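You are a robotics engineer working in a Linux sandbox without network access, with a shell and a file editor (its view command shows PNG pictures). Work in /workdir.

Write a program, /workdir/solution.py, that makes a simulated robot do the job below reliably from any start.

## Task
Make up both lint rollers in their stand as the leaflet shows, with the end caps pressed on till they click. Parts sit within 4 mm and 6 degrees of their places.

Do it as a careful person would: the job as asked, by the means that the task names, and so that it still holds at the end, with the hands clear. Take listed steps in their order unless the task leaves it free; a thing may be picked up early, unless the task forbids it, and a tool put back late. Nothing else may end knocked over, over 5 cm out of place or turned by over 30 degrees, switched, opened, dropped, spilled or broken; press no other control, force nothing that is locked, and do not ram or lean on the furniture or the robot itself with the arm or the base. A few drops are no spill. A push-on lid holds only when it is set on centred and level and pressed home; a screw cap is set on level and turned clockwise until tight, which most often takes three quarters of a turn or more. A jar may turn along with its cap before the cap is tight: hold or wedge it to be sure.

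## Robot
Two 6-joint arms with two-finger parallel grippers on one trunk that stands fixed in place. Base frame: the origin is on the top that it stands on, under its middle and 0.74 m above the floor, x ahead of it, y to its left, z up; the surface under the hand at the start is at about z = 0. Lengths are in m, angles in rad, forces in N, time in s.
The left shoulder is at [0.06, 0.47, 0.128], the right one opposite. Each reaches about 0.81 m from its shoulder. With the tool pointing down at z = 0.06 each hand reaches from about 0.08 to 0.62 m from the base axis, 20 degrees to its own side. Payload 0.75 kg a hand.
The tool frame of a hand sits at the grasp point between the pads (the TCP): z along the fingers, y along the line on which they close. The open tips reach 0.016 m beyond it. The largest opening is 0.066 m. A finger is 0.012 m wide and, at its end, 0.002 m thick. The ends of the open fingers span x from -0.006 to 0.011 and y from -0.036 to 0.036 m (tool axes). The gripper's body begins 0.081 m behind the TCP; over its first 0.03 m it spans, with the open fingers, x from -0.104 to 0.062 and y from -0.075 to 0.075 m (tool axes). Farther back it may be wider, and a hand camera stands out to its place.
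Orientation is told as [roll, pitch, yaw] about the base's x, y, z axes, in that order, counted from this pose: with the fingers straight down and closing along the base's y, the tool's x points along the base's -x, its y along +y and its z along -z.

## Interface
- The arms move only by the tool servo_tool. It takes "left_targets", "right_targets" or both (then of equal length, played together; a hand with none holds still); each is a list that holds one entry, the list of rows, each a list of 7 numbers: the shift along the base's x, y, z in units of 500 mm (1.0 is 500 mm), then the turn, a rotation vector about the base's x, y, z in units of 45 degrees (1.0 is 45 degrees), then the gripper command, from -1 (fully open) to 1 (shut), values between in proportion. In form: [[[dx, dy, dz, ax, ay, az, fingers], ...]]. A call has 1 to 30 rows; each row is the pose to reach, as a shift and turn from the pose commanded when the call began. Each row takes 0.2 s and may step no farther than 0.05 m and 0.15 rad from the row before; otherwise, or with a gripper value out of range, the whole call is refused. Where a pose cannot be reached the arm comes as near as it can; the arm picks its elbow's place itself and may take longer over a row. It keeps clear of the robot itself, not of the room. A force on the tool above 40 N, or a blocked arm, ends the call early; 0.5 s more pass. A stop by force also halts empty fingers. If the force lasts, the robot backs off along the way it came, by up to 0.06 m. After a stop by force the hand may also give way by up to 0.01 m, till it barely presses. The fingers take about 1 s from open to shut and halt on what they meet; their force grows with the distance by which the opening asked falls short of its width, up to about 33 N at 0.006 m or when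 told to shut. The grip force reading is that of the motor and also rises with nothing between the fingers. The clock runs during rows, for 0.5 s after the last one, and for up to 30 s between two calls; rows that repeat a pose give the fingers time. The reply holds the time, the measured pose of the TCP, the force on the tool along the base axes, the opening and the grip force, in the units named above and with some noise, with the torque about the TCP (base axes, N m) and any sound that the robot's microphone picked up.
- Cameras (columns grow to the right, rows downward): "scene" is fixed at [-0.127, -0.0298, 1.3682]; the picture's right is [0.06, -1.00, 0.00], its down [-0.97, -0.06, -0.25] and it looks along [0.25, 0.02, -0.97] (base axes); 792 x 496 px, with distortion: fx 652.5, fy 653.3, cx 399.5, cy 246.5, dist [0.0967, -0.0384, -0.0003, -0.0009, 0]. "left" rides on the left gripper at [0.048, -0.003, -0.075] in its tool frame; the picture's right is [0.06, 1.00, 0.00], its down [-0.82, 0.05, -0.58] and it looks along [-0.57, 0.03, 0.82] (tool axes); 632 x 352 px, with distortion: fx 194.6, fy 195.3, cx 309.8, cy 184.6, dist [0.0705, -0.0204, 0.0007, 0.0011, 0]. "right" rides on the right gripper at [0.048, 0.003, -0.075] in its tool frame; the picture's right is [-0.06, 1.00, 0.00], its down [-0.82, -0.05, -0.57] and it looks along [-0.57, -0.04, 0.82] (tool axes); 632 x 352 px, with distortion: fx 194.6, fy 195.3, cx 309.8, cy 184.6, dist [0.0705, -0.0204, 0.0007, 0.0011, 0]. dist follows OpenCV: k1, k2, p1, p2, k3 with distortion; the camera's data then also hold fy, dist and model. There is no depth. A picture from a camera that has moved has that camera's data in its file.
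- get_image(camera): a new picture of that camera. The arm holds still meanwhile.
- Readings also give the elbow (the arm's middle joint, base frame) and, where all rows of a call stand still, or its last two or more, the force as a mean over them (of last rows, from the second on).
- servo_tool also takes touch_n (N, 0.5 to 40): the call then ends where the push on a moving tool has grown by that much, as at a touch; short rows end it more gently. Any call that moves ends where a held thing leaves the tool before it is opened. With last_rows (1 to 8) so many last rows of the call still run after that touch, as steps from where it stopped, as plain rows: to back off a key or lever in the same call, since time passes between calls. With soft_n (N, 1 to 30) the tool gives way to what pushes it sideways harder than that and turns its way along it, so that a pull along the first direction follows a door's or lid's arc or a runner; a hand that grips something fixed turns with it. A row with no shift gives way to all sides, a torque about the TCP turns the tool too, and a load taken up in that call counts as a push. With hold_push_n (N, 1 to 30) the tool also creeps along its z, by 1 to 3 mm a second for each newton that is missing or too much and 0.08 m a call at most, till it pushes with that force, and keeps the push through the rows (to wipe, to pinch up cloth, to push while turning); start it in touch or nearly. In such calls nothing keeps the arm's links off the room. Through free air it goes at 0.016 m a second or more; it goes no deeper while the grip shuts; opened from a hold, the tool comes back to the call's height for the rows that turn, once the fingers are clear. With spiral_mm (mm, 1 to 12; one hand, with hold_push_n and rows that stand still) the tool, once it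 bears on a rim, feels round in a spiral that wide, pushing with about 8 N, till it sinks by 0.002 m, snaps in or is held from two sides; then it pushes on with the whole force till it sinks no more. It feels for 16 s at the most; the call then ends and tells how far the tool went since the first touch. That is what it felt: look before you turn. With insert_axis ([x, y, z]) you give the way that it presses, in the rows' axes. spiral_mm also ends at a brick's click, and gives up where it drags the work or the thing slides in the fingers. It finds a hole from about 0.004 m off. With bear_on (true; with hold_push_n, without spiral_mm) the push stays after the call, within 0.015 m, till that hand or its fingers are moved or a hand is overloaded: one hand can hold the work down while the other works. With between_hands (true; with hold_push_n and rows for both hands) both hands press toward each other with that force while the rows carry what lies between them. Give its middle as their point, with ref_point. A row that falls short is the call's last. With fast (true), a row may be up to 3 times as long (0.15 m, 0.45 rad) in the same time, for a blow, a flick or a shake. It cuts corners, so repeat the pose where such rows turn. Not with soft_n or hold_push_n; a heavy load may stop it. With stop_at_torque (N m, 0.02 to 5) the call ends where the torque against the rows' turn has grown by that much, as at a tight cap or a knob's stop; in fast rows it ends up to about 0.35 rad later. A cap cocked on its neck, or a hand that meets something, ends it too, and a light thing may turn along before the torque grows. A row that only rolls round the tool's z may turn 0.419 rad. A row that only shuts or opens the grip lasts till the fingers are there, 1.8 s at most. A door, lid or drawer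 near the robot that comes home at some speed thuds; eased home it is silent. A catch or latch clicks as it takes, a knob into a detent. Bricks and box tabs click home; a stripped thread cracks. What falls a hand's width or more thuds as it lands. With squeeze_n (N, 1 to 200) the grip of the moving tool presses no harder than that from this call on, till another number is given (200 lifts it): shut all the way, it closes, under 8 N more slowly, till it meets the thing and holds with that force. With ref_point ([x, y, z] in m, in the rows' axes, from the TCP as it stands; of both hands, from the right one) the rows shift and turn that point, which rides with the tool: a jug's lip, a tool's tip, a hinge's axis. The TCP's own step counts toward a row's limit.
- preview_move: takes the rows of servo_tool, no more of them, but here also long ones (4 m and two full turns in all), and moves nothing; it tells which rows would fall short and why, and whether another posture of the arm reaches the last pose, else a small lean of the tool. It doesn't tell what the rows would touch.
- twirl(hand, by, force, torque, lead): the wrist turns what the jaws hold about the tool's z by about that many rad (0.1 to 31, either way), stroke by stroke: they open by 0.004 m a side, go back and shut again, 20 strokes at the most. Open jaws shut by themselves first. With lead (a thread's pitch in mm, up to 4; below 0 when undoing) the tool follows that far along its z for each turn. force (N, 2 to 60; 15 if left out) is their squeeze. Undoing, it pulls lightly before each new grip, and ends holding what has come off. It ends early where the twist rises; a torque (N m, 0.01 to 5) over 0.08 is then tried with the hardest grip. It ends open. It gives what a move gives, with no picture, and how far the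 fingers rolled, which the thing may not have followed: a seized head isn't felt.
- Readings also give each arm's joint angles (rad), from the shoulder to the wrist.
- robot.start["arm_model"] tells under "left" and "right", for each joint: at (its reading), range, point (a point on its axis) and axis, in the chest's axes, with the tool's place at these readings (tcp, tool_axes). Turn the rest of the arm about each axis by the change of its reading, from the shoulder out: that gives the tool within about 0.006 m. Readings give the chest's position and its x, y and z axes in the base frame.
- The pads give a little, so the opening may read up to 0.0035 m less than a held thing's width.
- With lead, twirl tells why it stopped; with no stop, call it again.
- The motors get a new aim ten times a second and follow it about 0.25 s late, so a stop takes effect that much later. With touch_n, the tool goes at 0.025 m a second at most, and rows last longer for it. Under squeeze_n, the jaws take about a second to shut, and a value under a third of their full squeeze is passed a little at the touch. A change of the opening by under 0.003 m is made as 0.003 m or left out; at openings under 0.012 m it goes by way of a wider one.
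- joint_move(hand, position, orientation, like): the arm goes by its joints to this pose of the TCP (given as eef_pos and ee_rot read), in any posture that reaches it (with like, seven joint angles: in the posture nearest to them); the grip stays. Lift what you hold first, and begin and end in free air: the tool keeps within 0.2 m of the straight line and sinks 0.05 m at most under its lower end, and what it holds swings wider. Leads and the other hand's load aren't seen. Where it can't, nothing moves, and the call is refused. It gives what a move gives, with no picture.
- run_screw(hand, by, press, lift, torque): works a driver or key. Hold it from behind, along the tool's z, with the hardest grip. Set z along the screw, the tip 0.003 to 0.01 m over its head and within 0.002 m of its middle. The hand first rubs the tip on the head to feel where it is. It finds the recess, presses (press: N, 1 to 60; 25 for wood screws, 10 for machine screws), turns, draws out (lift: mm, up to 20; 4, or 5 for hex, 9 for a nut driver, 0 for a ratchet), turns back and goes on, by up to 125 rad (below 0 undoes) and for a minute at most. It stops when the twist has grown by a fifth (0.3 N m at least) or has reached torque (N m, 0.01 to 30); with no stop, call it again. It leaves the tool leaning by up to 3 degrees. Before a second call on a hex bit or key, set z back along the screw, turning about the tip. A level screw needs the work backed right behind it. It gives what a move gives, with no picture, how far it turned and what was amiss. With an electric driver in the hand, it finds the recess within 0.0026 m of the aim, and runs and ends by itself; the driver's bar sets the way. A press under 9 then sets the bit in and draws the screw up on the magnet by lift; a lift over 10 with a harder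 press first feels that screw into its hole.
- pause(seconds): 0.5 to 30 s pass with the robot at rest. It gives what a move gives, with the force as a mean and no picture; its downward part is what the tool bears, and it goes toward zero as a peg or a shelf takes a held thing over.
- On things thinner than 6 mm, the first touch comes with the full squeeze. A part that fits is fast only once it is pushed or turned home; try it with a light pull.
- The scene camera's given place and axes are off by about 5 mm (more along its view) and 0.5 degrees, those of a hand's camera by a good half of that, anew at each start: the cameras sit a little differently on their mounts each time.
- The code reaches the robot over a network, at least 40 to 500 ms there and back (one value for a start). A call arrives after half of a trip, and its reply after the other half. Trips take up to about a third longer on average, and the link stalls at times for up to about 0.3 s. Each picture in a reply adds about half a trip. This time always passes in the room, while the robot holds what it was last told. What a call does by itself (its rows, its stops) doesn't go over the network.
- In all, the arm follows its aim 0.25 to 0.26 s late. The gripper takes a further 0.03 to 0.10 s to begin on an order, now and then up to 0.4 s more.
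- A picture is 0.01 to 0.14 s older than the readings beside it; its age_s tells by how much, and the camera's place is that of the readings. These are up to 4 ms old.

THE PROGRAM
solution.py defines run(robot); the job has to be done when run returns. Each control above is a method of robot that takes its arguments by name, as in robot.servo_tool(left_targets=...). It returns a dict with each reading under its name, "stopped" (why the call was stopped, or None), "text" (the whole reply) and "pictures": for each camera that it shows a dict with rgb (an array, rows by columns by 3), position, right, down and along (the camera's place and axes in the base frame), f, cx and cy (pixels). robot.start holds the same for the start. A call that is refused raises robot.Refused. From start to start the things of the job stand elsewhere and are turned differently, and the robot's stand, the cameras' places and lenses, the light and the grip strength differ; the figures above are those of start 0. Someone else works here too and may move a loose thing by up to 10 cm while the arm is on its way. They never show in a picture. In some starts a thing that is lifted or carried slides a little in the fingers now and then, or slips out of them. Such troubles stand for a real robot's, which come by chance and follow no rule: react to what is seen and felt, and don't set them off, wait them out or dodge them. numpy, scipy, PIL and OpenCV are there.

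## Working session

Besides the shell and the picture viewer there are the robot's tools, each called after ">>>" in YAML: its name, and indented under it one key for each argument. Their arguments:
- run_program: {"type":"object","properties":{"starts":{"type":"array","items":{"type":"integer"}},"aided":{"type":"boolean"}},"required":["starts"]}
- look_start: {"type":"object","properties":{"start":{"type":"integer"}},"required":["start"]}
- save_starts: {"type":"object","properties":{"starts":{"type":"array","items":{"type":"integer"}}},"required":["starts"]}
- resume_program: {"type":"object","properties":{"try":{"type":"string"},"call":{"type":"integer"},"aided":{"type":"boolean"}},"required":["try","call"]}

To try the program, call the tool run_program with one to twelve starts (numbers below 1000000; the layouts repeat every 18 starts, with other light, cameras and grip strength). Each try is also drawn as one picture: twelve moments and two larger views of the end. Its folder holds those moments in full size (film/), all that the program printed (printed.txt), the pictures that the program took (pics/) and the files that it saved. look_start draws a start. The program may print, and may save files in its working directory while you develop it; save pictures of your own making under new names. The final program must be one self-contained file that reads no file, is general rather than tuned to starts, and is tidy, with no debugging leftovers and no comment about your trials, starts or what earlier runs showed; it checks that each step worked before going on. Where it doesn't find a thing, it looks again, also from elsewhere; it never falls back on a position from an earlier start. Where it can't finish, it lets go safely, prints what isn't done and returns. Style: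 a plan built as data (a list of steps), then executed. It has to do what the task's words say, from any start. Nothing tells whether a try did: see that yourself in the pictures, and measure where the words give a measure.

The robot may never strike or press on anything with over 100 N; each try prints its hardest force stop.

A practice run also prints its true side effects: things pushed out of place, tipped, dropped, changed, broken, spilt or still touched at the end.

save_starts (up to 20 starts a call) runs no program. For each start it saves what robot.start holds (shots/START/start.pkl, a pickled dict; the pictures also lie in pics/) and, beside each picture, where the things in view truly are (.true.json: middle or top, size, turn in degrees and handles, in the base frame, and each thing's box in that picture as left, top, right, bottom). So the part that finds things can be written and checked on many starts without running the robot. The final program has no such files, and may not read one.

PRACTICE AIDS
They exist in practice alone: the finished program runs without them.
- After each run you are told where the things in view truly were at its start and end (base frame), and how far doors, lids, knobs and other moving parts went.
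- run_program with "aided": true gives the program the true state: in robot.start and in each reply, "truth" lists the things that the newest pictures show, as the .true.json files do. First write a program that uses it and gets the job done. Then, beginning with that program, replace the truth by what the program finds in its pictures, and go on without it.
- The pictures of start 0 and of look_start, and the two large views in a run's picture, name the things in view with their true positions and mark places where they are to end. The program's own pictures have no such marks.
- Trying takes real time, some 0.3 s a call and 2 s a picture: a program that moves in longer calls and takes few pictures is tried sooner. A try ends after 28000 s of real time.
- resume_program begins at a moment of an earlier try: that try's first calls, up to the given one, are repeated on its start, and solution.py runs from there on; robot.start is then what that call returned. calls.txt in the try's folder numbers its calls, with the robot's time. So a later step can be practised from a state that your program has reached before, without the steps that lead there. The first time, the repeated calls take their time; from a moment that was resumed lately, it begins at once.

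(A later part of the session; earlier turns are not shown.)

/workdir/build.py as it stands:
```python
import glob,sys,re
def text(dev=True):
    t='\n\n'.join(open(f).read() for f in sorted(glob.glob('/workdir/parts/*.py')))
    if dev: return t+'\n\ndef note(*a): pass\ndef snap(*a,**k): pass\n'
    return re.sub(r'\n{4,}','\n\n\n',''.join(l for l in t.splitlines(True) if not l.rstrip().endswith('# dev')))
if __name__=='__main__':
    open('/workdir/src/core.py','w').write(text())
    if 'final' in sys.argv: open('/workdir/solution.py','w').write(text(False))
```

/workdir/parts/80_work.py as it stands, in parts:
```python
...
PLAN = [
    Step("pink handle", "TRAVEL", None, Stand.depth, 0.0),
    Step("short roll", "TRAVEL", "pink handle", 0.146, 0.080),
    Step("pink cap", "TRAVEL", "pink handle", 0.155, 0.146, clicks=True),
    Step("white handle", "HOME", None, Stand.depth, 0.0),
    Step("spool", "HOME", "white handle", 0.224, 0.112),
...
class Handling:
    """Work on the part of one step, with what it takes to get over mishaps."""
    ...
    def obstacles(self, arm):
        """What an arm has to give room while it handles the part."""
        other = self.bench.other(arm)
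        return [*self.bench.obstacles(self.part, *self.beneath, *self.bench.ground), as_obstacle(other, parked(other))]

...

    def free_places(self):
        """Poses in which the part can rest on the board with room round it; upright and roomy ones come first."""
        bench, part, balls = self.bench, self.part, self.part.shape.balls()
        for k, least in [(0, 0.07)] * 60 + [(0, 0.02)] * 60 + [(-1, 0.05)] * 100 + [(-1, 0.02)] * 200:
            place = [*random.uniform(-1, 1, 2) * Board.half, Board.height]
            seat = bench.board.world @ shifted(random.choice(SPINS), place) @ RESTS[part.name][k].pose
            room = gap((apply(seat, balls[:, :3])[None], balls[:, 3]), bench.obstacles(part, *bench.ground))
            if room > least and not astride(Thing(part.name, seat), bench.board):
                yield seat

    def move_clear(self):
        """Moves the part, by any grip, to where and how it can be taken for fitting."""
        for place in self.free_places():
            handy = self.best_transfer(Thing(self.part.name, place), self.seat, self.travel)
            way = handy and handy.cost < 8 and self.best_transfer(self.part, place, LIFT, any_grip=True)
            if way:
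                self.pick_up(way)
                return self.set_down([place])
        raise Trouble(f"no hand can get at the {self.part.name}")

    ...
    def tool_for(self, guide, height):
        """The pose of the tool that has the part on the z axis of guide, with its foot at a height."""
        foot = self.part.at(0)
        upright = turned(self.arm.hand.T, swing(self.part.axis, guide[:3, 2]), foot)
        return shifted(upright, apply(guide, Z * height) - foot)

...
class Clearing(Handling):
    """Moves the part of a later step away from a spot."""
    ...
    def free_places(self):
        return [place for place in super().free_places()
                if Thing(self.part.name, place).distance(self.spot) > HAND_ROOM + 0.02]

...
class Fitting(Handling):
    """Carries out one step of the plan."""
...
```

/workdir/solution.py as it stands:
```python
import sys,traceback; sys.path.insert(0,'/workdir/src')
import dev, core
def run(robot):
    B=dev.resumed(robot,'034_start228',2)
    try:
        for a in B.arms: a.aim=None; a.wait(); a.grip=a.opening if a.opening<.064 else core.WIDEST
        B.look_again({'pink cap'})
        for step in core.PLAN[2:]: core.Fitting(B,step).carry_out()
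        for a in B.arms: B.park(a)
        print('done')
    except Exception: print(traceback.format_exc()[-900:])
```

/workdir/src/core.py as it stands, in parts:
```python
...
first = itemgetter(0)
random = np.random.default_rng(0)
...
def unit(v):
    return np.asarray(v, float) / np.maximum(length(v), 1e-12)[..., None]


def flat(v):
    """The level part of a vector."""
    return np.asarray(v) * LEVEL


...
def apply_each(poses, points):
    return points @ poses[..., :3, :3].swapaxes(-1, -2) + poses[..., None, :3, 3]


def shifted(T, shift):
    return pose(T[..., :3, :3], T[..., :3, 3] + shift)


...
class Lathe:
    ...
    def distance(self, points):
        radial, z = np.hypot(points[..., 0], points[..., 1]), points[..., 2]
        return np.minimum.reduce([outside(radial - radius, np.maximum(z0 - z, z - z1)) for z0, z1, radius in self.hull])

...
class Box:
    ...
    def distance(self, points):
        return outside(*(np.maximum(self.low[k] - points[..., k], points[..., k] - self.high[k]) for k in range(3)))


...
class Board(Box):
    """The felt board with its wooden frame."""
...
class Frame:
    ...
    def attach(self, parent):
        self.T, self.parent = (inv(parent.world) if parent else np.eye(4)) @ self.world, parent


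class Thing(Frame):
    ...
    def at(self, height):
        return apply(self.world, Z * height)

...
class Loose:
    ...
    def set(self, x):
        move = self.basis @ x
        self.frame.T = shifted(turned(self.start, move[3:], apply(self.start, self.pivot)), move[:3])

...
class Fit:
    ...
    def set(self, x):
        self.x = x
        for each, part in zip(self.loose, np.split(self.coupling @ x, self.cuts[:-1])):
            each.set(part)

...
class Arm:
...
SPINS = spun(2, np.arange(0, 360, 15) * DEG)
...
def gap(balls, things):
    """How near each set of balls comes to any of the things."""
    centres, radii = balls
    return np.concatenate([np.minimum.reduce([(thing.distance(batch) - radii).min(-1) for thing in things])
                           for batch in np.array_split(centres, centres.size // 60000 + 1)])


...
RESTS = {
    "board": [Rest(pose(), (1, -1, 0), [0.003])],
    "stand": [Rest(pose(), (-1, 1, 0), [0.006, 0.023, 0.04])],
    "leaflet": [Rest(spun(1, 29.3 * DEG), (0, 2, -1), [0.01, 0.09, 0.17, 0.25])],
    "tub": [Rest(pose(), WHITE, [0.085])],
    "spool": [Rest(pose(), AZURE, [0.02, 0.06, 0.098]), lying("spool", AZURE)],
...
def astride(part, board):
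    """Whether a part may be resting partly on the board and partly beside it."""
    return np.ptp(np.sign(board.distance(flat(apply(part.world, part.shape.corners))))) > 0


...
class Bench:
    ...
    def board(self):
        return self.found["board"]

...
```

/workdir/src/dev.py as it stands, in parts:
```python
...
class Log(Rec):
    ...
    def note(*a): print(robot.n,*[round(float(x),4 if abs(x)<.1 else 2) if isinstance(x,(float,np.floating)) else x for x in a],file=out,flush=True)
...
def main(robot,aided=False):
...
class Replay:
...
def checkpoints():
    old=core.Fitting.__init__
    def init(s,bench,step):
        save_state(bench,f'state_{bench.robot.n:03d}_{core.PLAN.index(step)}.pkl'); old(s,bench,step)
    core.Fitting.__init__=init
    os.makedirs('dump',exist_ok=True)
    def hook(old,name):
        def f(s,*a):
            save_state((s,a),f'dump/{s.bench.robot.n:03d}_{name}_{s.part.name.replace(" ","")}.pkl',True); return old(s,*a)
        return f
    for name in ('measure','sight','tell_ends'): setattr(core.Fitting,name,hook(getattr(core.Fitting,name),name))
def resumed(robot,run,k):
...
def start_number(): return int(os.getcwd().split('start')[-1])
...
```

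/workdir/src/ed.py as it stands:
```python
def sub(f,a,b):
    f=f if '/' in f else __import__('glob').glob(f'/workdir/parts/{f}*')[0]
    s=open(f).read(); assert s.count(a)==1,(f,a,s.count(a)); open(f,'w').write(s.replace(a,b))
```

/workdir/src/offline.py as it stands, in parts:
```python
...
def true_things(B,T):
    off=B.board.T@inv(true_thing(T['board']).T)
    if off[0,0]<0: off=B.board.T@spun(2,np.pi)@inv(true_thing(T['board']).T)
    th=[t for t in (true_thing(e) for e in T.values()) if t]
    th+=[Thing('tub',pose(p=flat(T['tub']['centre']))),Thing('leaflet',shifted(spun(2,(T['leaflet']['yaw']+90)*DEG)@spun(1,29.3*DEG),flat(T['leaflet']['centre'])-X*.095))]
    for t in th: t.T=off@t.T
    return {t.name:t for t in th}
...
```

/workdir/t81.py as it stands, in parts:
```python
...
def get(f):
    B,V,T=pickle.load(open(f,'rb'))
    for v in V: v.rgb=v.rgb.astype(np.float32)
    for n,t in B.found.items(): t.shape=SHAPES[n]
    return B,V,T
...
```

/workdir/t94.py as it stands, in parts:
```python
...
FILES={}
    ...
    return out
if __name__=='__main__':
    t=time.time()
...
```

View /workdir/runs/035_start228/film.png

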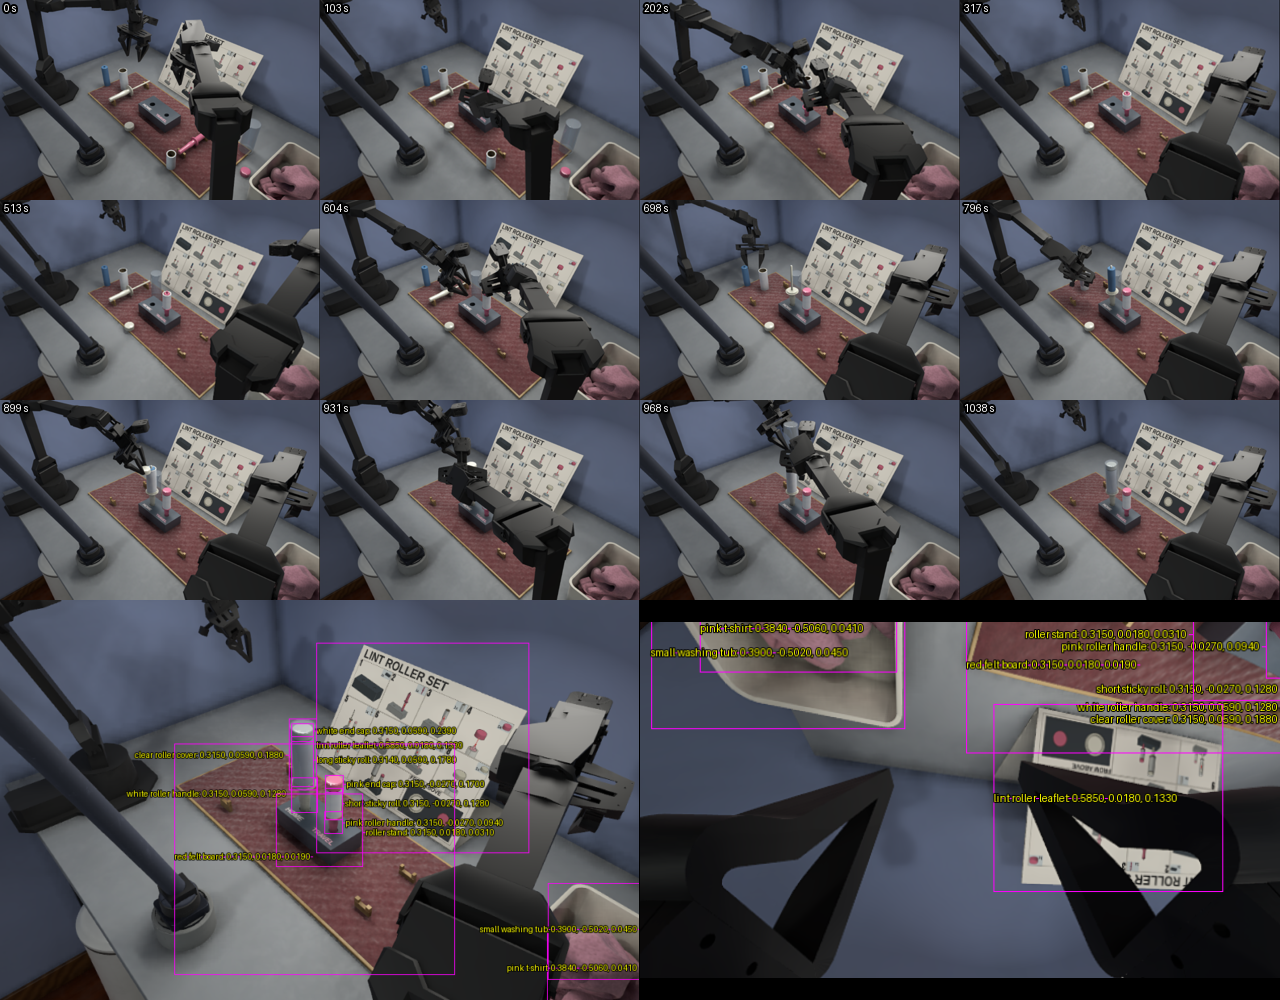

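```bash
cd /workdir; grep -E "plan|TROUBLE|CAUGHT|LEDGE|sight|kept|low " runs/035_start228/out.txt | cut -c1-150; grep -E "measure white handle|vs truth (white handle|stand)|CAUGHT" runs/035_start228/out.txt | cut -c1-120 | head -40
```

```text
39 low pink cap 0.0492 149
40 TROUBLE the cover is in the way
42 plan cover right 4.31 slope 45.0 h 62.12 [ 0.8  0.5  1.4 -0.7  1.6  2.2]
50 sight cover [-0.3  0.6  0.6] [-0.  0.  1.] 0.69
52 sight cover [ 0.3 -0.7 -0.2] [ 0. -0.  1.] 0.64
66 sight cover [ 2.3  5.5 -0.4] [ 0.  0.  1.] 0.61
112 plan pink cap right 2.71 slope 45.0 h 19.07 [ 0.7  0.5  1.6 -0.6  1.6  2.4]
120 sight pink cap [ 0.  -1.1 -0.5] [ 0.  0.  1.] 0.8
122 sight pink cap [-0.   0.1  0.1] [ 0.  0.  1.] 0.77
166 plan white handle left 7.06 slope 5.0 h 75.35 [-0.8  0.1  1.9 -0.1  1.2 -0.8]
173 sight white handle [ 0.1  0.  -0.4] [ 1.  0.  0.] 0.88
175 sight white handle [ 0.   0.  -0.1] [ 1.  0.  0.] 0.88
213 plan spool left 1.92 slope 45.0 h 54.12 [ 0.1  0.1  2.1 -0.5  1.6  2.6]
228 sight spool [-0.1 -0.1  0. ] [ 0.  0.  1.] 0.88
230 sight spool [-0. -0.  0.] [ 0.  0.  1.] 0.87
278 plan long roll left 1.56 slope 45.0 h 54.12 [-1.2  0.1  2.1  0.7  1.4 -2.3]
289 sight long roll [ 0.1  0.   0.6] [ 0.  0.  1.] 0.77
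291 sight long roll [-0.1 -0.1 -0. ] [ 0.  0.  1.] 0.78
331 plan white cap left 0.96 slope 55.0 h 19.01 [-1.6  0.2  2.1  0.8  0.8 -1.6]
339 sight white cap [ 0.4 -0.2 -0.3] [ 0. -0.  1.] 0.82
341 sight white cap [ 0.  0. -0.] [ 0. -0.  1.] 0.77
371 plan cover left 1.47 slope 45.0 h 62.12 [-0.4  0.2  1.9 -1.   0.9  1.8]
381 sight cover [-3.  -3.7 -1.3] [ 0.  0.  1.] 0.66
383 sight cover [ 0.3 -0.1  0.2] [ 0.  0.  1.] 0.57
141       vs truth stand [ 3.2  2.  -0. ] true tilt 0 [0.008, 0.054]
152       vs truth stand [ 3.3  2.1 -0. ] true tilt 0 [0.008, 0.054]
157       vs truth stand [ 3.2  2.2 -0. ] true tilt 0 [0.008, 0.054]
160       vs truth stand [ 3.2  2.1 -0. ] true tilt 0 [0.008, 0.054]
165       vs truth stand [ 3.3  2.2 -0. ] true tilt 0 [0.008, 0.054]
173       vs truth white handle [-0.6  1.4  1.4] true tilt 90 [0.007, 0.067]
175       vs truth white handle [-0.5  1.5  1.4] true tilt 90 [0.007, 0.067]
194 measure white handle foot [ 0.8 -1.6 59.6] tilt [-0.5 -0.4] change [-1.3  0.2  1.   0.2 -7.3 -2.3] like 0.69 0.79 [[
194       vs truth white handle [ 3.   1.8  0.6] true tilt 1 [0.075, 0.299]
194       vs truth stand [ 3.6  2.2 -0. ] true tilt 0 [0.008, 0.054]
201 measure white handle foot [  0.1   0.2  41.1] tilt [ 0.1 -0. ] change [-0.3  0.1  0.2 -0.1 -1.1  0.9] like 0.73 0.76
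201       vs truth white handle [ 3.2  1.4  0.1] true tilt 0 [0.057, 0.281]
201       vs truth stand [ 3.8  2.1 -0. ] true tilt 0 [0.008, 0.054]
204 measure white handle foot [  0.2   0.4  28.9] tilt [ 0.2 -0.3] change [ 0.9 -0.  -0.4 -0.1 -1.1  0.9] like 0.7 0.71 
204       vs truth white handle [ 2.9  1.3 -0.1] true tilt 0 [0.045, 0.269]
204       vs truth stand [ 3.9  2.1 -0. ] true tilt 0 [0.008, 0.054]
208 measure white handle foot [ 0.7 -0.8 -0.2] tilt [-0.1 -0.3] change [ 0.1  0.3 -0.4 -0.3  4.1  2.7] like 0.7 0.66 [[0
208       vs truth white handle [ 3.3  1.5 -0.2] true tilt 0 [0.016, 0.24]
208       vs truth stand [ 3.8  1.9 -0. ] true tilt 0 [0.008, 0.054]
212 measure white handle foot [ 0.2 -0.6 -0. ] tilt [ 0.1 -0.2] change [ 0.3 -0.3 -0.   2.3 -3.6  0. ] like 0.72 0.66 [[
212       vs truth white handle [ 3.   1.6 -0. ] true tilt 0 [0.016, 0.24]
212       vs truth stand [ 4.   2.2 -0. ] true tilt 0 [0.008, 0.054]
247       vs truth white handle [ 2.9  1.5 -0. ] true tilt 0 [0.016, 0.24]
247       vs truth stand [ 3.6  2.  -0. ] true tilt 0 [0.008, 0.054]
257       vs truth white handle [ 2.8  1.5 -0. ] true tilt 0 [0.016, 0.24]
257       vs truth stand [ 3.4  1.8 -0. ] true tilt 0 [0.008, 0.054]
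262       vs truth white handle [ 2.7  1.5 -0. ] true tilt 0 [0.016, 0.24]
262       vs truth stand [ 3.3  1.7 -0. ] true tilt 0 [0.008, 0.054]
265       vs truth white handle [ 2.7  1.4 -0. ] true tilt 0 [0.016, 0.24]
265       vs truth stand [ 3.2  1.6 -0. ] true tilt 0 [0.008, 0.054]
273       vs truth white handle [ 2.6  1.9 -0. ] true tilt 0 [0.016, 0.24]
273       vs truth stand [ 3.1  1.5 -0. ] true tilt 0 [0.008, 0.054]
277       vs truth white handle [ 2.6  1.9 -0. ] true tilt 0 [0.016, 0.24]
277       vs truth stand [ 3.1  1.6 -0. ] true tilt 0 [0.008, 0.054]
306       vs truth white handle [ 2.6  1.2 -0. ] true tilt 0 [0.016, 0.24]
306       vs truth stand [ 3.1  1.4 -0. ] true tilt 0 [0.008, 0.054]
316       vs truth white handle [ 2.5  0.9 -0. ] true tilt 0 [0.016, 0.24]
316       vs truth stand [ 3.1  1.4 -0. ] true tilt 0 [0.008, 0.054]
319       vs truth white handle [ 2.4  1.9 -0. ] true tilt 0 [0.016, 0.24]
319       vs truth stand [ 3.1  1.3 -0. ] true tilt 0 [0.008, 0.054]
```

```bash
cd /workdir && export OMP_NUM_THREADS=1 OPENBLAS_NUM_THREADS=1 && python3 - <<'E'
import sys,re; sys.path.insert(0,'src')
from ed import sub
s=open('parts/80_work.py').read()
a=s.index('    def free_places(self):\n        """Poses'); b=s.index('    def move_clear')
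s=s[:a]+'''    def free_places(self):
        """Poses in which the part can rest on the board, away from the stand; upright and roomy ones come first."""
        bench, part, balls = self.bench, self.part, self.part.shape.balls()
        for k in (0, -1):
            places = random.uniform(-1, 1, (150, 3)) * [*Board.half - 0.03, 0] + Z * Board.height
            seats = bench.board.world @ shifted(random.choice(SPINS, len(places)), places) @ RESTS[part.name][k].pose
            bodies = apply_each(seats, balls[:, :3]), balls[:, 3]
            rooms = np.minimum(gap(bodies, bench.obstacles(part, *bench.ground)), gap(bodies, [bench.stand]) / 2)
            for room, seat in sorted(zip(rooms, seats), key=first, reverse=True):
                if room > 0.02 and not astride(Thing(part.name, seat), bench.board):
                    yield seat

'''+s[b:]
open('parts/80_work.py','w').write(s)
E
python3 build.py
python3 - <<'E'
s=open('/workdir/src/dev.py').read()
s=s.replace("    for name in ('measure','sight','tell_ends'): setattr(core.Fitting,name,hook(getattr(core.Fitting,name),name))","    for c,name in ((core.Fitting,'measure'),(core.Handling,'sight'),(core.Handling,'tell_ends')): setattr(c,name,hook(getattr(c,name),name))")
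s+='''def catch_on_roll():
    """practice only: slides the cover on off centre once"""
    old=core.Fitting.slide_to; todo=[1]
    def slide_to(s,end):
        if s.step.collar and todo:
            todo.pop(); g=s.arm.glide; n=[2]
            d=-unit(flat(s.roller[2].at(.1)-s.roller[3].at(0)))*.005; core.note('TESTCATCH',d*1e3)
            og=core.Arm.glide
            def glide(a,tool,step):
                n[0]-=1
                if not n[0]: core.Arm.glide=og
                og(a,shifted(tool,d),step)
            n[0]=1; s.arm.glide(shifted(s.tool_for(s.hole,.218),d),.002); core.Arm.glide=glide
        old(s,end)
    core.Fitting.slide_to=slide_to
def false_alarm(names):
    """practice only: reports the stand as moved while a part is held"""
    old=core.Bench.moved; todo=[n for n in names for _ in (0,1)]
    def moved(s,*a):
        for arm in s.arms:
            if arm.held and arm.held.name in todo: todo.remove(arm.held.name); return {'stand'}
        return old(s,*a)
    core.Bench.moved=moved
def block(names,times=2):
    """practice only: finds no grip for a part at first"""
    old=core.Handling.best_transfer; todo=[n for n in names for _ in range(times)]
    def best_transfer(s,*a,**k):
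        if type(s) is core.Fitting and s.part.name in todo: todo.remove(s.part.name); return None
        return old(s,*a,**k)
    core.Handling.best_transfer=best_transfer
'''
open('/workdir/src/dev.py','w').write(s)
E
cat > t98.py <<'E'
from t94 import *
def one(lay):
    B,V,T=get(FILES[lay]); B.seats={}; B.false_alarms=set()
    if len(B.found)<12: B.found={**true_things(B,T),**B.found}
    for step in PLAN:
        F=Fitting(B,step)
        later=sorted([Clearing(B,s,F.part.middle) for s in PLAN[PLAN.index(step)+1:]],key=lambda c:c.part.distance(c.spot))
        if later and later[0].in_the_way and 'handle' not in step.part:
            c=later[0]; t=time.time(); got=[]
            c.pick_up=lambda w: got.append(round(w.cost,1)); c.set_down=lambda p: got.extend([Thing(c.part.name,p[0]).middle*1e3,p[0][:3,2]])
            try: c.move_clear()
            except Trouble as e: got=[e]
            print(lay,step.part,'<-',c.part.name,c.part.middle*1e3,c.part.axis,c.movable,*got,round(time.time()-t),flush=True)
        F.part.T=F.seat; F.part.attach(F.carrier)
if __name__=='__main__':
    with Pool(2) as p: p.map(one,sorted(FILES),1)
E
timeout 500 python3 t98.py | sort -n -s -k1,1
```

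```text
0 short roll <- pink cap [ 158.5   26.7   16. ] [ 0.  0.  1.] True 1.7 [ 255.6  272.7   16. ] [ 0.  0.  1.] 7
0 pink cap <- white cap [ 208.4  105.9   16. ] [ 0.  0.  1.] True 1.7 [ 279.8  271.2   16. ] [ 0.  0.  1.] 6
1 short roll <- cover [ 400.8 -335.1   73. ] [ 0.  0.  1.] True 10.8 [ 262.7  271.    73. ] [ 0.  0.  1.] 4
1 long roll <- white cap [ 171.   240.3   16. ] [ 0.  0.  1.] True 0.3 [ 308.7  279.9   16. ] [ 0.  0.  1.] 5
2 short roll <- cover [ 425.4 -357.6   73. ] [ 0.  0.  1.] True 1.4 [ 269.2 -164.6   73. ] [ 0.  0.  1.] 11
2 pink cap <- spool [ 234.6   18.    59. ] [ 0.  0.  1.] True 1.1 [ 304.5 -348.    59. ] [ 0.  0.  1.] 5
3 short roll <- cover [ 406.6 -273.9   73. ] [ 0.  0.  1.] True 1.1 [ 454.7 -245.9   73. ] [ 0.  0.  1.] 16
3 pink cap <- cover [ 406.6 -273.9   73. ] [ 0.  0.  1.] True 1.1 [ 343.2 -283.8   73. ] [ 0.  0.  1.] 4
4 spool <- long roll [ 457.5  374.    58. ] [ 0.  0.  1.] True 9.3 [ 318. -246.   58.] [ 0.  0.  1.] 10
5 short roll <- cover [ 289.  -381.7   73. ] [ 0.  0.  1.] True 7.8 [ 243.8  251.9   73. ] [ 0.  0.  1.] 7
5 pink cap <- spool [132.4 -64.4  59. ] [ 0.  0.  1.] True 1.7 [ 316.8  254.5   59. ] [ 0.  0.  1.] 6
6 spool <- long roll [ 587.3  349.    19.5] [ 1.  0.  0.] True 4.4 [ 351.6  267.7   27.5] [ 0.7 -0.7  0. ] 95
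7 spool <- long roll [ 379.5  370.8   58. ] [ 0.  0.  1.] True 0.3 [ 327.   366.7   58. ] [ 0.  0.  1.] 3
8 short roll <- white cap [178.  -44.1  14.9] [-0.4  0.   0.9] True 4.3 [ 249.3  287.3   16. ] [ 0.  0.  1.] 6
8 spool <- white cap [178.  -44.1  14.9] [-0.4  0.   0.9] True 4.3 [ 325.5  285.7   16. ] [ 0.  0.  1.] 7
8 long roll <- white cap [178.  -44.1  14.9] [-0.4  0.   0.9] True 2.0 [ 313.   286.7   16. ] [ 0.  0.  1.] 6
9 pink cap <- spool [ 241.3  110.1   59. ] [ 0.  0.  1.] True 0.9 [ 385.7  333.1   59. ] [ 0.  0.  1.] 4
9 spool <- long roll [ 138.7  194.5   19.5] [ 1.  0.  0.] True 2.5 [ 355.7  329.6   58. ] [ 0.  0.  1.] 3
9 long roll <- white cap [ 213.8  296.4   14.7] [-0.4 -0.   0.9] True 0.4 [ 338.9  317.5   16. ] [ 0.  0.  1.] 3
10 short roll <- pink cap [ 298.9 -264.9   16. ] [ 0.  0.  1.] True 0.3 [ 168.7 -288.6   16. ] [ 0.  0.  1.] 5
11 short roll <- cover [ 326.9 -415.8   65. ] [ 0.  0.  1.] True 0.9 [ 236.5 -334.2   73. ] [ 0.  0.  1.] 3
11 spool <- long roll [ 156.6  298.7   50. ] [ 0.  0.  1.] True 0.8 [ 421.4  265.6   58. ] [ 0.  0.  1.] 18
12 pink cap <- cover [ 452.3 -308.5   73. ] [ 0.  0.  1.] True 1.2 [ 226.3 -255.    73. ] [ 0.  0.  1.] 4
12 spool <- long roll [ 325.6  285.2   58. ] [ 0.  0.  1.] True 8.9 [ 273.4 -258.1   58. ] [ 0.  0.  1.] 25
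13 short roll <- pink cap [  99.6 -216.7    8. ] [ 0.  0.  1.] True 1.3 [ 361.5 -244.    16. ] [ 0.  0.  1.] 20
13 pink cap <- cover [140.9 -87.8  73. ] [ 0.  0.  1.] True 1.5 [ 246.3 -348.3   73. ] [ 0.  0.  1.] 5
13 spool <- long roll [ 378.3  301.2   58. ] [ 0.  0.  1.] True 0.6 [ 272.2  170.4   58. ] [ 0.  0.  1.] 13
14 short roll <- pink cap [ 329.9 -322.7   16. ] [ 0.  0.  1.] True 1.1 [  99.1 -121.1   16. ] [ 0.  0.  1.] 24
14 spool <- long roll [ 313.   455.5   19.5] [ 0. -1.  0.] True no hand can get at the long roll 99
14 white cap <- cover [ 93.  -19.5  73. ] [ 0.  0.  1.] True 3.8 [ 256.8  333.6   73. ] [ 0.  0.  1.] 7
15 short roll <- pink cap [ 328.3 -312.1   16. ] [ 0.  0.  1.] True 1.0 [ 172.3 -170.2   16. ] [ 0.  0.  1.] 37
15 pink cap <- cover [ 332.  -410.5   65. ] [ 0.  0.  1.] True 10.1 [ 188.4  279.3   73. ] [ 0.  0.  1.] 5
15 spool <- white cap [ 413.8  277.9   12.1] [ 0.2  0.   1. ] True 0.8 [ 216.2  286.9   16. ] [ 0.  0.  1.] 5
16 short roll <- cover [ 245.7 -225.3   73. ] [ 0.  0.  1.] True 3.7 [ 304.7  329.7   73. ] [ 0.  0.  1.] 5
16 pink cap <- long roll [ 148.8   26.2   19.5] [-1.  -0.1  0. ] True 2.2 [ 430.7 -284.7   27.5] [-1.  -0.2  0. ] 154
16 spool <- long roll [ 148.8   26.2   19.5] [-1.  -0.1  0. ] True 2.3 [ 313.1  313.5   27.5] [-0.7  0.7  0. ] 102
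17 short roll <- cover [ 274.3 -372.7   65. ] [ 0.  0.  1.] True 1.4 [ 164.5 -116.4   73. ] [ 0.  0.  1.] 8
17 spool <- white cap [ 321.7  323.1   16. ] [ 0.  0.  1.] True 0.3 [ 303.1  178.9   16. ] [ 0.  0.  1.] 37
```

```bash
cd /workdir && python3 - <<'E'
import sys; sys.path.insert(0,'src')
from ed import sub
sub('80','''        for k in (0, -1):
            places = random.uniform(-1, 1, (150, 3))''','''        for k, count in ((0, 80), (-1, 250)):
            places = random.uniform(-1, 1, (count, 3))''')
E
python3 build.py; cat > stub_test.py <<'E'
import sys; sys.path.insert(0,'/workdir/src')
import dev
def run(robot):
    n=dev.start_number()
    dev.catch_on_roll()
    if n in (230,): dev.false_alarm(('long roll','white cap'))
    if n in (232,): dev.false_alarm(('white handle',))
    if n in (229,): dev.block(('short roll','spool'))
    if n in (225,): dev.block(('pink cap','long roll'))
    dev.main(robot,True)
E
cp stub_test.py solution.py
```

```text
(no output)
```

>>> run_program:
  starts: [230,232,229,225,220]
  aided: true

```text
start 230: the program ran to its end; ended at 957 s after 575 calls; force stops 0; side effects: none; picture: runs/036_start230/film.png
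truly, at the start (base frame, m): pink roller handle middle [0.212, -0.181, 0.03], turned -90.0 degrees; short sticky roll middle [0.222, -0.254, 0.04], turned -11.0 degrees; white roller handle middle [0.217, 0.219, 0.037], turned -90.0 degrees; blue spool middle [0.291, 0.309, 0.059], turned -43.0 degrees; long sticky roll middle [0.312, 0.456, 0.02], turned -179.0 degrees; clear roller cover middle [0.1, -0.021, 0.073], turned 11.0 degrees; pink end cap middle [0.34, -0.32, 0.016], turned -179.0 degrees; white end cap middle [0.099, 0.068, 0.016], turned 93.0 degrees; pink t-shirt middle [0.284, -0.506, 0.041], its own corners (two of the hem, then the upper outer ends) [[0.365, -0.51, 0.006], [0.279, -0.529, 0.006], [0.263, -0.424, 0.015], [0.342, -0.565, 0.01]], the middle of its top edge [0.189, -0.453, 0.006], 16% lying open; small washing tub middle [0.29, -0.502, 0.045], turned 90.0 degrees; roller stand middle [0.215, 0.018, 0.031], turned -90.0 degrees; red felt board middle [0.215, 0.018, 0.019], turned -90.0 degrees; lint roller leaflet middle [0.482, -0.04, 0.133], turned -89.0 degrees
truly, at the end (base frame, m): pink roller handle middle [0.215, -0.028, 0.094], turned 7.0 degrees; short sticky roll middle [0.216, -0.028, 0.128], turned 64.0 degrees; white roller handle middle [0.216, 0.06, 0.128], turned -175.0 degrees; long sticky roll middle [0.215, 0.061, 0.178], turned 46.0 degrees; clear roller cover middle [0.216, 0.06, 0.188], turned 41.0 degrees; pink end cap middle [0.215, -0.028, 0.17], turned -74.0 degrees; white end cap middle [0.216, 0.06, 0.239], turned 138.0 degrees; pink t-shirt middle [0.284, -0.506, 0.041], its own corners (two of the hem, then the upper outer ends) [[0.365, -0.51, 0.006], [0.279, -0.529, 0.006], [0.263, -0.424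, 0.015], [0.342, -0.565, 0.01]], the middle of its top edge [0.189, -0.453, 0.006], 16% lying open; small washing tub middle [0.29, -0.502, 0.045], turned 90.0 degrees; lint roller leaflet middle [0.482, -0.04, 0.133], turned -89.0 degrees
With the long roll: the long roll has been moved.
With the long roll: the stand has been moved.
With the white cap: the stand has been moved.
Both rollers are made up.

start 232: the program ran to its end; ended at 659 s after 490 calls; force stops 0; side effects: none; picture: runs/036_start232/film.png
truly, at the start (base frame, m): pink roller handle middle [0.362, -0.181, 0.03], turned -90.0 degrees; short sticky roll middle [0.347, -0.313, 0.04], turned 178.0 degrees; white roller handle middle [0.367, 0.219, 0.037], turned -90.0 degrees; blue spool middle [0.273, 0.122, 0.059], turned -109.0 degrees; long sticky roll middle [0.146, 0.027, 0.019], turned -84.0 degrees; clear roller cover middle [0.246, -0.223, 0.073], turned -177.0 degrees; pink end cap middle [0.255, -0.079, 0.016], turned -73.0 degrees; white end cap middle [0.41, 0.328, 0.016], turned 137.0 degrees; roller stand middle [0.365, 0.018, 0.031], turned -90.0 degrees; red felt board middle [0.365, 0.018, 0.019], turned -90.0 degrees; lint roller leaflet middle [0.626, 0.024, 0.133], turned -88.0 degrees
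truly, at the end (base frame, m): pink roller handle middle [0.366, -0.028, 0.094], turned -28.0 degrees; short sticky roll middle [0.366, -0.028, 0.128], turned 83.0 degrees; white roller handle middle [0.365, 0.06, 0.128], turned 153.0 degrees; blue spool middle [0.365, 0.06, 0.179], turned -157.0 degrees; long sticky roll middle [0.365, 0.059, 0.178], turned -46.0 degrees; clear roller cover middle [0.365, 0.06, 0.188], turned -134.0 degrees; pink end cap middle [0.366, -0.028, 0.17], turned -88.0 degrees; white end cap middle [0.365, 0.06, 0.239], turned 61.0 degrees; pink t-shirt middle [0.434, -0.506, 0.041], its own corners (two of the hem, then the upper outer ends) [[0.515, -0.51, 0.006], [0.429, -0.529, 0.006], [0.413, -0.424, 0.015], [0.492, -0.565, 0.01]], the middle of its top edge [0.339, -0.453, 0.006], 16% lying open; small washing tub middle [0.44, -0.502, 0.045], turned 90.0 degrees; roller stand middle [0.365, 0.018, 0.031], turned -90.0 degrees; red felt board middle [0.365, 0.018, 0.019], turned -90.0 degrees
With the white handle: the stand has been moved.
Both rollers are made up.

start 229: the program ran to its end; ended at 852 s after 608 calls; force stops 0; side effects: none; picture: runs/036_start229/film.png
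truly, at the start (base frame, m): pink roller handle middle [0.263, -0.231, 0.03], turned -90.0 degrees; short sticky roll middle [0.213, -0.3, 0.04], turned -105.0 degrees; white roller handle middle [0.267, 0.169, 0.037], turned -90.0 degrees; blue spool middle [0.306, 0.349, 0.051], turned 164.0 degrees; long sticky roll middle [0.376, 0.305, 0.058], turned 70.0 degrees; clear roller cover middle [0.146, -0.086, 0.073], turned 143.0 degrees; pink end cap middle [0.106, -0.216, 0.008], turned 120.0 degrees; white end cap middle [0.17, 0.281, 0.016], turned 154.0 degrees; roller stand middle [0.265, -0.032, 0.031], turned -90.0 degrees; red felt board middle [0.265, -0.032, 0.019], turned -90.0 degrees; lint roller leaflet middle [0.526, -0.017, 0.133], turned -88.0 degrees
truly, at the end (base frame, m): pink roller handle middle [0.265, -0.078, 0.094], turned -8.0 degrees; short sticky roll middle [0.265, -0.078, 0.128], turned -151.0 degrees; white roller handle middle [0.266, 0.01, 0.128], turned -160.0 degrees; blue spool middle [0.265, 0.01, 0.179], turned 75.0 degrees; long sticky roll middle [0.264, 0.01, 0.178], turned -11.0 degrees; clear roller cover middle [0.265, 0.011, 0.188], turned 175.0 degrees; pink end cap middle [0.265, -0.078, 0.17], turned -136.0 degrees; white end cap middle [0.265, 0.01, 0.239], turned 66.0 degrees; pink t-shirt middle [0.334, -0.556, 0.041], its own corners (two of the hem, then the upper outer ends) [[0.415, -0.56, 0.006], [0.329, -0.579, 0.006], [0.314, -0.474, 0.015], [0.392, -0.615, 0.01]], the middle of its top edge [0.239, -0.503, 0.006], 16% lying open; small washing tub middle [0.34, -0.552, 0.045], turned 90.0 degrees; lint roller leaflet middle [0.526, -0.017, 0.133], turned -88.0 degrees; roller stand middle [0.265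, -0.032, 0.031], turned -90.0 degrees; red felt board middle [0.265, -0.032, 0.019], turned -90.0 degrees
With the short roll: the pink cap is in the way.
With the spool: the long roll is in the way.
Both rollers are made up.

start 225: the program ran to its end; ended at 876 s after 670 calls; force stops 0; side effects: none; picture: runs/036_start225/film.png
truly, at the start (base frame, m): pink roller handle middle [0.362, -0.181, 0.03], turned -90.0 degrees; white roller handle middle [0.367, 0.219, 0.037], turned -90.0 degrees; blue spool middle [0.246, 0.11, 0.059], turned 7.0 degrees; long sticky roll middle [0.144, 0.195, 0.019], turned 91.0 degrees; clear roller cover middle [0.43, -0.307, 0.073], turned 14.0 degrees; pink end cap middle [0.208, 0.012, 0.008], turned -99.0 degrees; white end cap middle [0.219, 0.296, 0.014], turned 9.0 degrees; roller stand middle [0.365, 0.018, 0.031], turned -90.0 degrees; red felt board middle [0.365, 0.018, 0.019], turned -90.0 degrees; lint roller leaflet middle [0.631, 0.034, 0.133], turned -90.0 degrees
truly, at the end (base frame, m): pink roller handle middle [0.365, -0.028, 0.094], turned -23.0 degrees; short sticky roll middle [0.365, -0.028, 0.128], turned -144.0 degrees; white roller handle middle [0.366, 0.06, 0.128], turned -125.0 degrees; long sticky roll middle [0.365, 0.06, 0.178], turned -57.0 degrees; clear roller cover middle [0.365, 0.059, 0.188], turned 36.0 degrees; pink end cap middle [0.365, -0.028, 0.17], turned -40.0 degrees; white end cap middle [0.366, 0.06, 0.239], turned 178.0 degrees; pink t-shirt middle [0.434, -0.506, 0.041], its own corners (two of the hem, then the upper outer ends) [[0.515, -0.51, 0.006], [0.429, -0.529, 0.006], [0.413, -0.424, 0.015], [0.492, -0.565, 0.01]], the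 middle of its top edge [0.339, -0.453, 0.006], 16% lying open; small washing tub middle [0.44, -0.502, 0.045], turned 90.0 degrees; roller stand middle [0.365, 0.018, 0.031], turned -90.0 degrees; red felt board middle [0.365, 0.018, 0.019], turned -90.0 degrees; lint roller leaflet middle [0.631, 0.034, 0.133], turned -90.0 degrees
With the pink cap: the spool is in the way.
With the long roll: the white cap is in the way.
Both rollers are made up.

start 220: the program ran to its end; ended at 785 s after 502 calls; force stops 0; side effects: none; picture: runs/036_start220/film.png
truly, at the start (base frame, m): pink roller handle middle [0.363, -0.131, 0.03], turned -90.0 degrees; short sticky roll middle [0.28, 0.106, 0.04], turned -70.0 degrees; white roller handle middle [0.367, 0.269, 0.037], turned -90.0 degrees; blue spool middle [0.352, 0.393, 0.059], turned -144.0 degrees; long sticky roll middle [0.45, 0.373, 0.058], turned 137.0 degrees; clear roller cover middle [0.131, -0.176, 0.025], turned -86.0 degrees; pink end cap middle [0.427, -0.253, 0.016], turned -171.0 degrees; white end cap middle [0.201, 0.305, 0.008], turned -40.0 degrees; roller stand middle [0.365, 0.068, 0.031], turned -90.0 degrees; red felt board middle [0.365, 0.068, 0.019], turned -90.0 degrees; lint roller leaflet middle [0.627, 0.111, 0.133], turned -91.0 degrees; pink t-shirt middle [0.434, -0.456, 0.041], its own corners (two of the hem, then the upper outer ends) [[0.515, -0.459, 0.006], [0.429, -0.479, 0.006], [0.414, -0.374, 0.015], [0.492, -0.515, 0.01]], the middle of its top edge [0.339, -0.402, 0.006], 16% lying open
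truly, at the end (base frame, m): pink roller handle middle [0.366, 0.022, 0.094], turned -85.0 degrees; short sticky roll middle [0.366, 0.023, 0.128], turned -71.0 degrees; white roller handle middle [0.366, 0.11, 0.128], turned -144.0 degrees; long sticky roll middle [0.367, 0.109, 0.178], turned 62.0 degrees; clear roller cover middle [0.366, 0.111, 0.188], turned 131.0 degrees; pink end cap middle [0.366, 0.022, 0.17], turned -96.0 degrees; white end cap middle [0.366, 0.11, 0.239], turned -115.0 degrees; pink t-shirt middle [0.434, -0.456, 0.041], its own corners (two of the hem, then the upper outer ends) [[0.515, -0.459, 0.006], [0.429, -0.479, 0.006], [0.414, -0.374, 0.015], [0.492, -0.515, 0.01]], the middle of its top edge [0.339, -0.402, 0.006], 16% lying open; small washing tub middle [0.44, -0.452, 0.045], turned 90.0 degrees; roller stand middle [0.365, 0.068, 0.031], turned -90.0 degrees; lint roller leaflet middle [0.627, 0.111, 0.133], turned -91.0 degrees; red felt board middle [0.365, 0.068, 0.019], turned -90.0 degrees
Both rollers are made up.
```

```bash
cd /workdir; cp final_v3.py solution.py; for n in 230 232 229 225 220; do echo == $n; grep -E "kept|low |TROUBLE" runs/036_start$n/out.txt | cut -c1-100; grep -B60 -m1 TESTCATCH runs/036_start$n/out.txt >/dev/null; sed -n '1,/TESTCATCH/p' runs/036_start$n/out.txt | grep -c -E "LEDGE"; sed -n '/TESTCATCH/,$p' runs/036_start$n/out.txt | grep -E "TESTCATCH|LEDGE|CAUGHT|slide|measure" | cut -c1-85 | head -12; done
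```

```text
== 230
295 kept long roll 0.0183 18.74 21
295 TROUBLE the long roll has been moved
337 low long roll 0.11 202
356 TROUBLE the stand has been moved
444 TROUBLE the stand has been moved
0
531 TESTCATCH [ 5.   0.1  0. ]
533 slide [  5.4  -0.6 200. ] 0.2
536 measure cover foot [ -2.6   3.5 201.5] tilt [ 3.4  4.1] change [ 6.9 -0.2 -6.5 10
536 LEDGE
541 measure cover foot [ -0.2   1.9 205.7] tilt [-1.  0.] change [-0.2 -0.5  0.3  3.9
545 measure cover foot [ -0.6   0.1 205.7] tilt [ 0.2  0. ] change [ 0.1  0.  -0.2  0
548 measure cover foot [   0.4    0.6  194.5] tilt [-0.2 -0. ] change [-0.  -0.   0.2
549 slide [ -2.6  -0.1 171.9] 0.17
550 slide [  0.6  -1.  152.1] 0.15
551 slide [ -1.8   0.5 131.2] 0.13
552 slide [ -0.6   0.6 116.5] 0.12
554 measure cover foot [   0.2    1.3  115.4] tilt [ 1.3 -0.6] change [  0.8   1.2   
== 232
198 TROUBLE the stand has been moved
0
459 TESTCATCH [ 1.7  4.7  0. ]
461 slide [   1.5    4.8  194.6] 0.2
462 slide [  1.1  -1.3 170.8] 0.17
463 slide [   0.9    1.   148.3] 0.15
464 slide [ -0.7   0.6 124.7] 0.13
465 slide [   0.1    1.4  114.4] 0.12
467 measure cover foot [   0.3    2.4  113.9] tilt [ 1.1 -0. ] change [-0.1  0.7 -0.7
477 measure cover foot [ -0.5   0.7 116.6] tilt [ 0.2  0.2] change [ 0.1  0.   0.1 -0
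480 measure cover foot [  1.2  -1.4 106.5] tilt [-0.6 -0.8] change [-0.  -0.7  1.2  3
484 measure cover foot [ -0.6  -0.3 106. ] tilt [-0. -0.] change [ -1.8   0.1  -1.   
== 229
80 TROUBLE the pink cap is in the way
149 low tub 0.43 269
293 TROUBLE the long roll is in the way
324 low stand 0.36 83
0
550 TESTCATCH [ 4.9  1.1  0. ]
552 slide [  3.   -0.4 207.4] 0.19
555 measure cover foot [   2.6    1.3  208.4] tilt [-0.7  1.7] change [ 1.2 -0.7 -1.9
555 LEDGE
560 measure cover foot [ -2.1   0.6 211.3] tilt [ 0.5 -0.2] change [ 0.1 -0.1 -0.2  1
571 measure cover foot [ -1.3   0.6 212.1] tilt [-0.3 -0.3] change [-0.   0.1  0.2 -2
582 measure cover foot [ -0.6   1.5 212.2] tilt [ 0.6  0.4] change [ 0.1 -0.   0.   2
585 measure cover foot [ -0.4   0.6 203.7] tilt [-0.2 -0.4] change [-0.1 -0.1 -0.4 -2
586 slide [ -2.4  -2.  182.2] 0.18
587 slide [ -0.6  -1.2 162.9] 0.16
588 slide [ -0.4  -0.2 139.3] 0.14
589 slide [ -0.4  -0.5 117.9] 0.12
== 225
141 TROUBLE the spool is in the way
206 low tub 0.43 179
376 TROUBLE the white cap is in the way
0
622 TESTCATCH [ 4.8 -1.4  0. ]
624 slide [  8.4  -6.6 205. ] 0.2
627 measure cover foot [ -3.2  -1.4 206.5] tilt [-3.6  5.9] change [  4.3   0.8  -9.5
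627 LEDGE
635 measure cover foot [ -0.3   0.7 212.6] tilt [-0.2 -0.9] change [-0.8 -0.4  0.1  1
638 measure cover foot [ -1.3  -1.1 198.4] tilt [-1.   0.7] change [ 0.3 -0.1 -1.3  0
639 slide [ -0.5   6.3 176.5] 0.18
640 slide [   0.4    4.5  154.6] 0.16
641 slide [   1.3    4.1  134.3] 0.13
642 slide [ -0.9   3.2 115.8] 0.12
644 measure cover foot [ -1.8  -1.  115.9] tilt [-2.  -0.4] change [ -0.6  -1.2   0.1
648 measure cover foot [  0.6  -2.  116.6] tilt [ 0.2 -0.2] change [ 0.9  0.5 -0.1 -1
== 220
0
448 TESTCATCH [-4.8 -1.5  0. ]
450 slide [ -5.1  -0.3 209.5] 0.2
453 measure cover foot [ -3.5   0.7 211. ] tilt [ 0.4 -2. ] change [ -0.5  -0.4   1. 
453 LEDGE
463 measure cover foot [ -1.2  -1.5 221.9] tilt [ 1.   0.3] change [ 0.1 -0.2 -1.   0
472 measure cover foot [ -1.    0.2 212.8] tilt [ 0.   0.3] change [ 0.1 -0.1  0.   0
475 measure cover foot [   0.6    0.5  206.1] tilt [ 0.7 -0.1] change [-0.5  0.2  0.6
476 slide [ -3.    0.1 184.9] 0.19
477 slide [  0.4  -1.4 165.4] 0.16
478 slide [ -0.9  -0.6 144.3] 0.15
479 slide [ -1.6  -0.7 124.2] 0.12
480 slide [ -0.5  -0.3 119. ] 0.12
```

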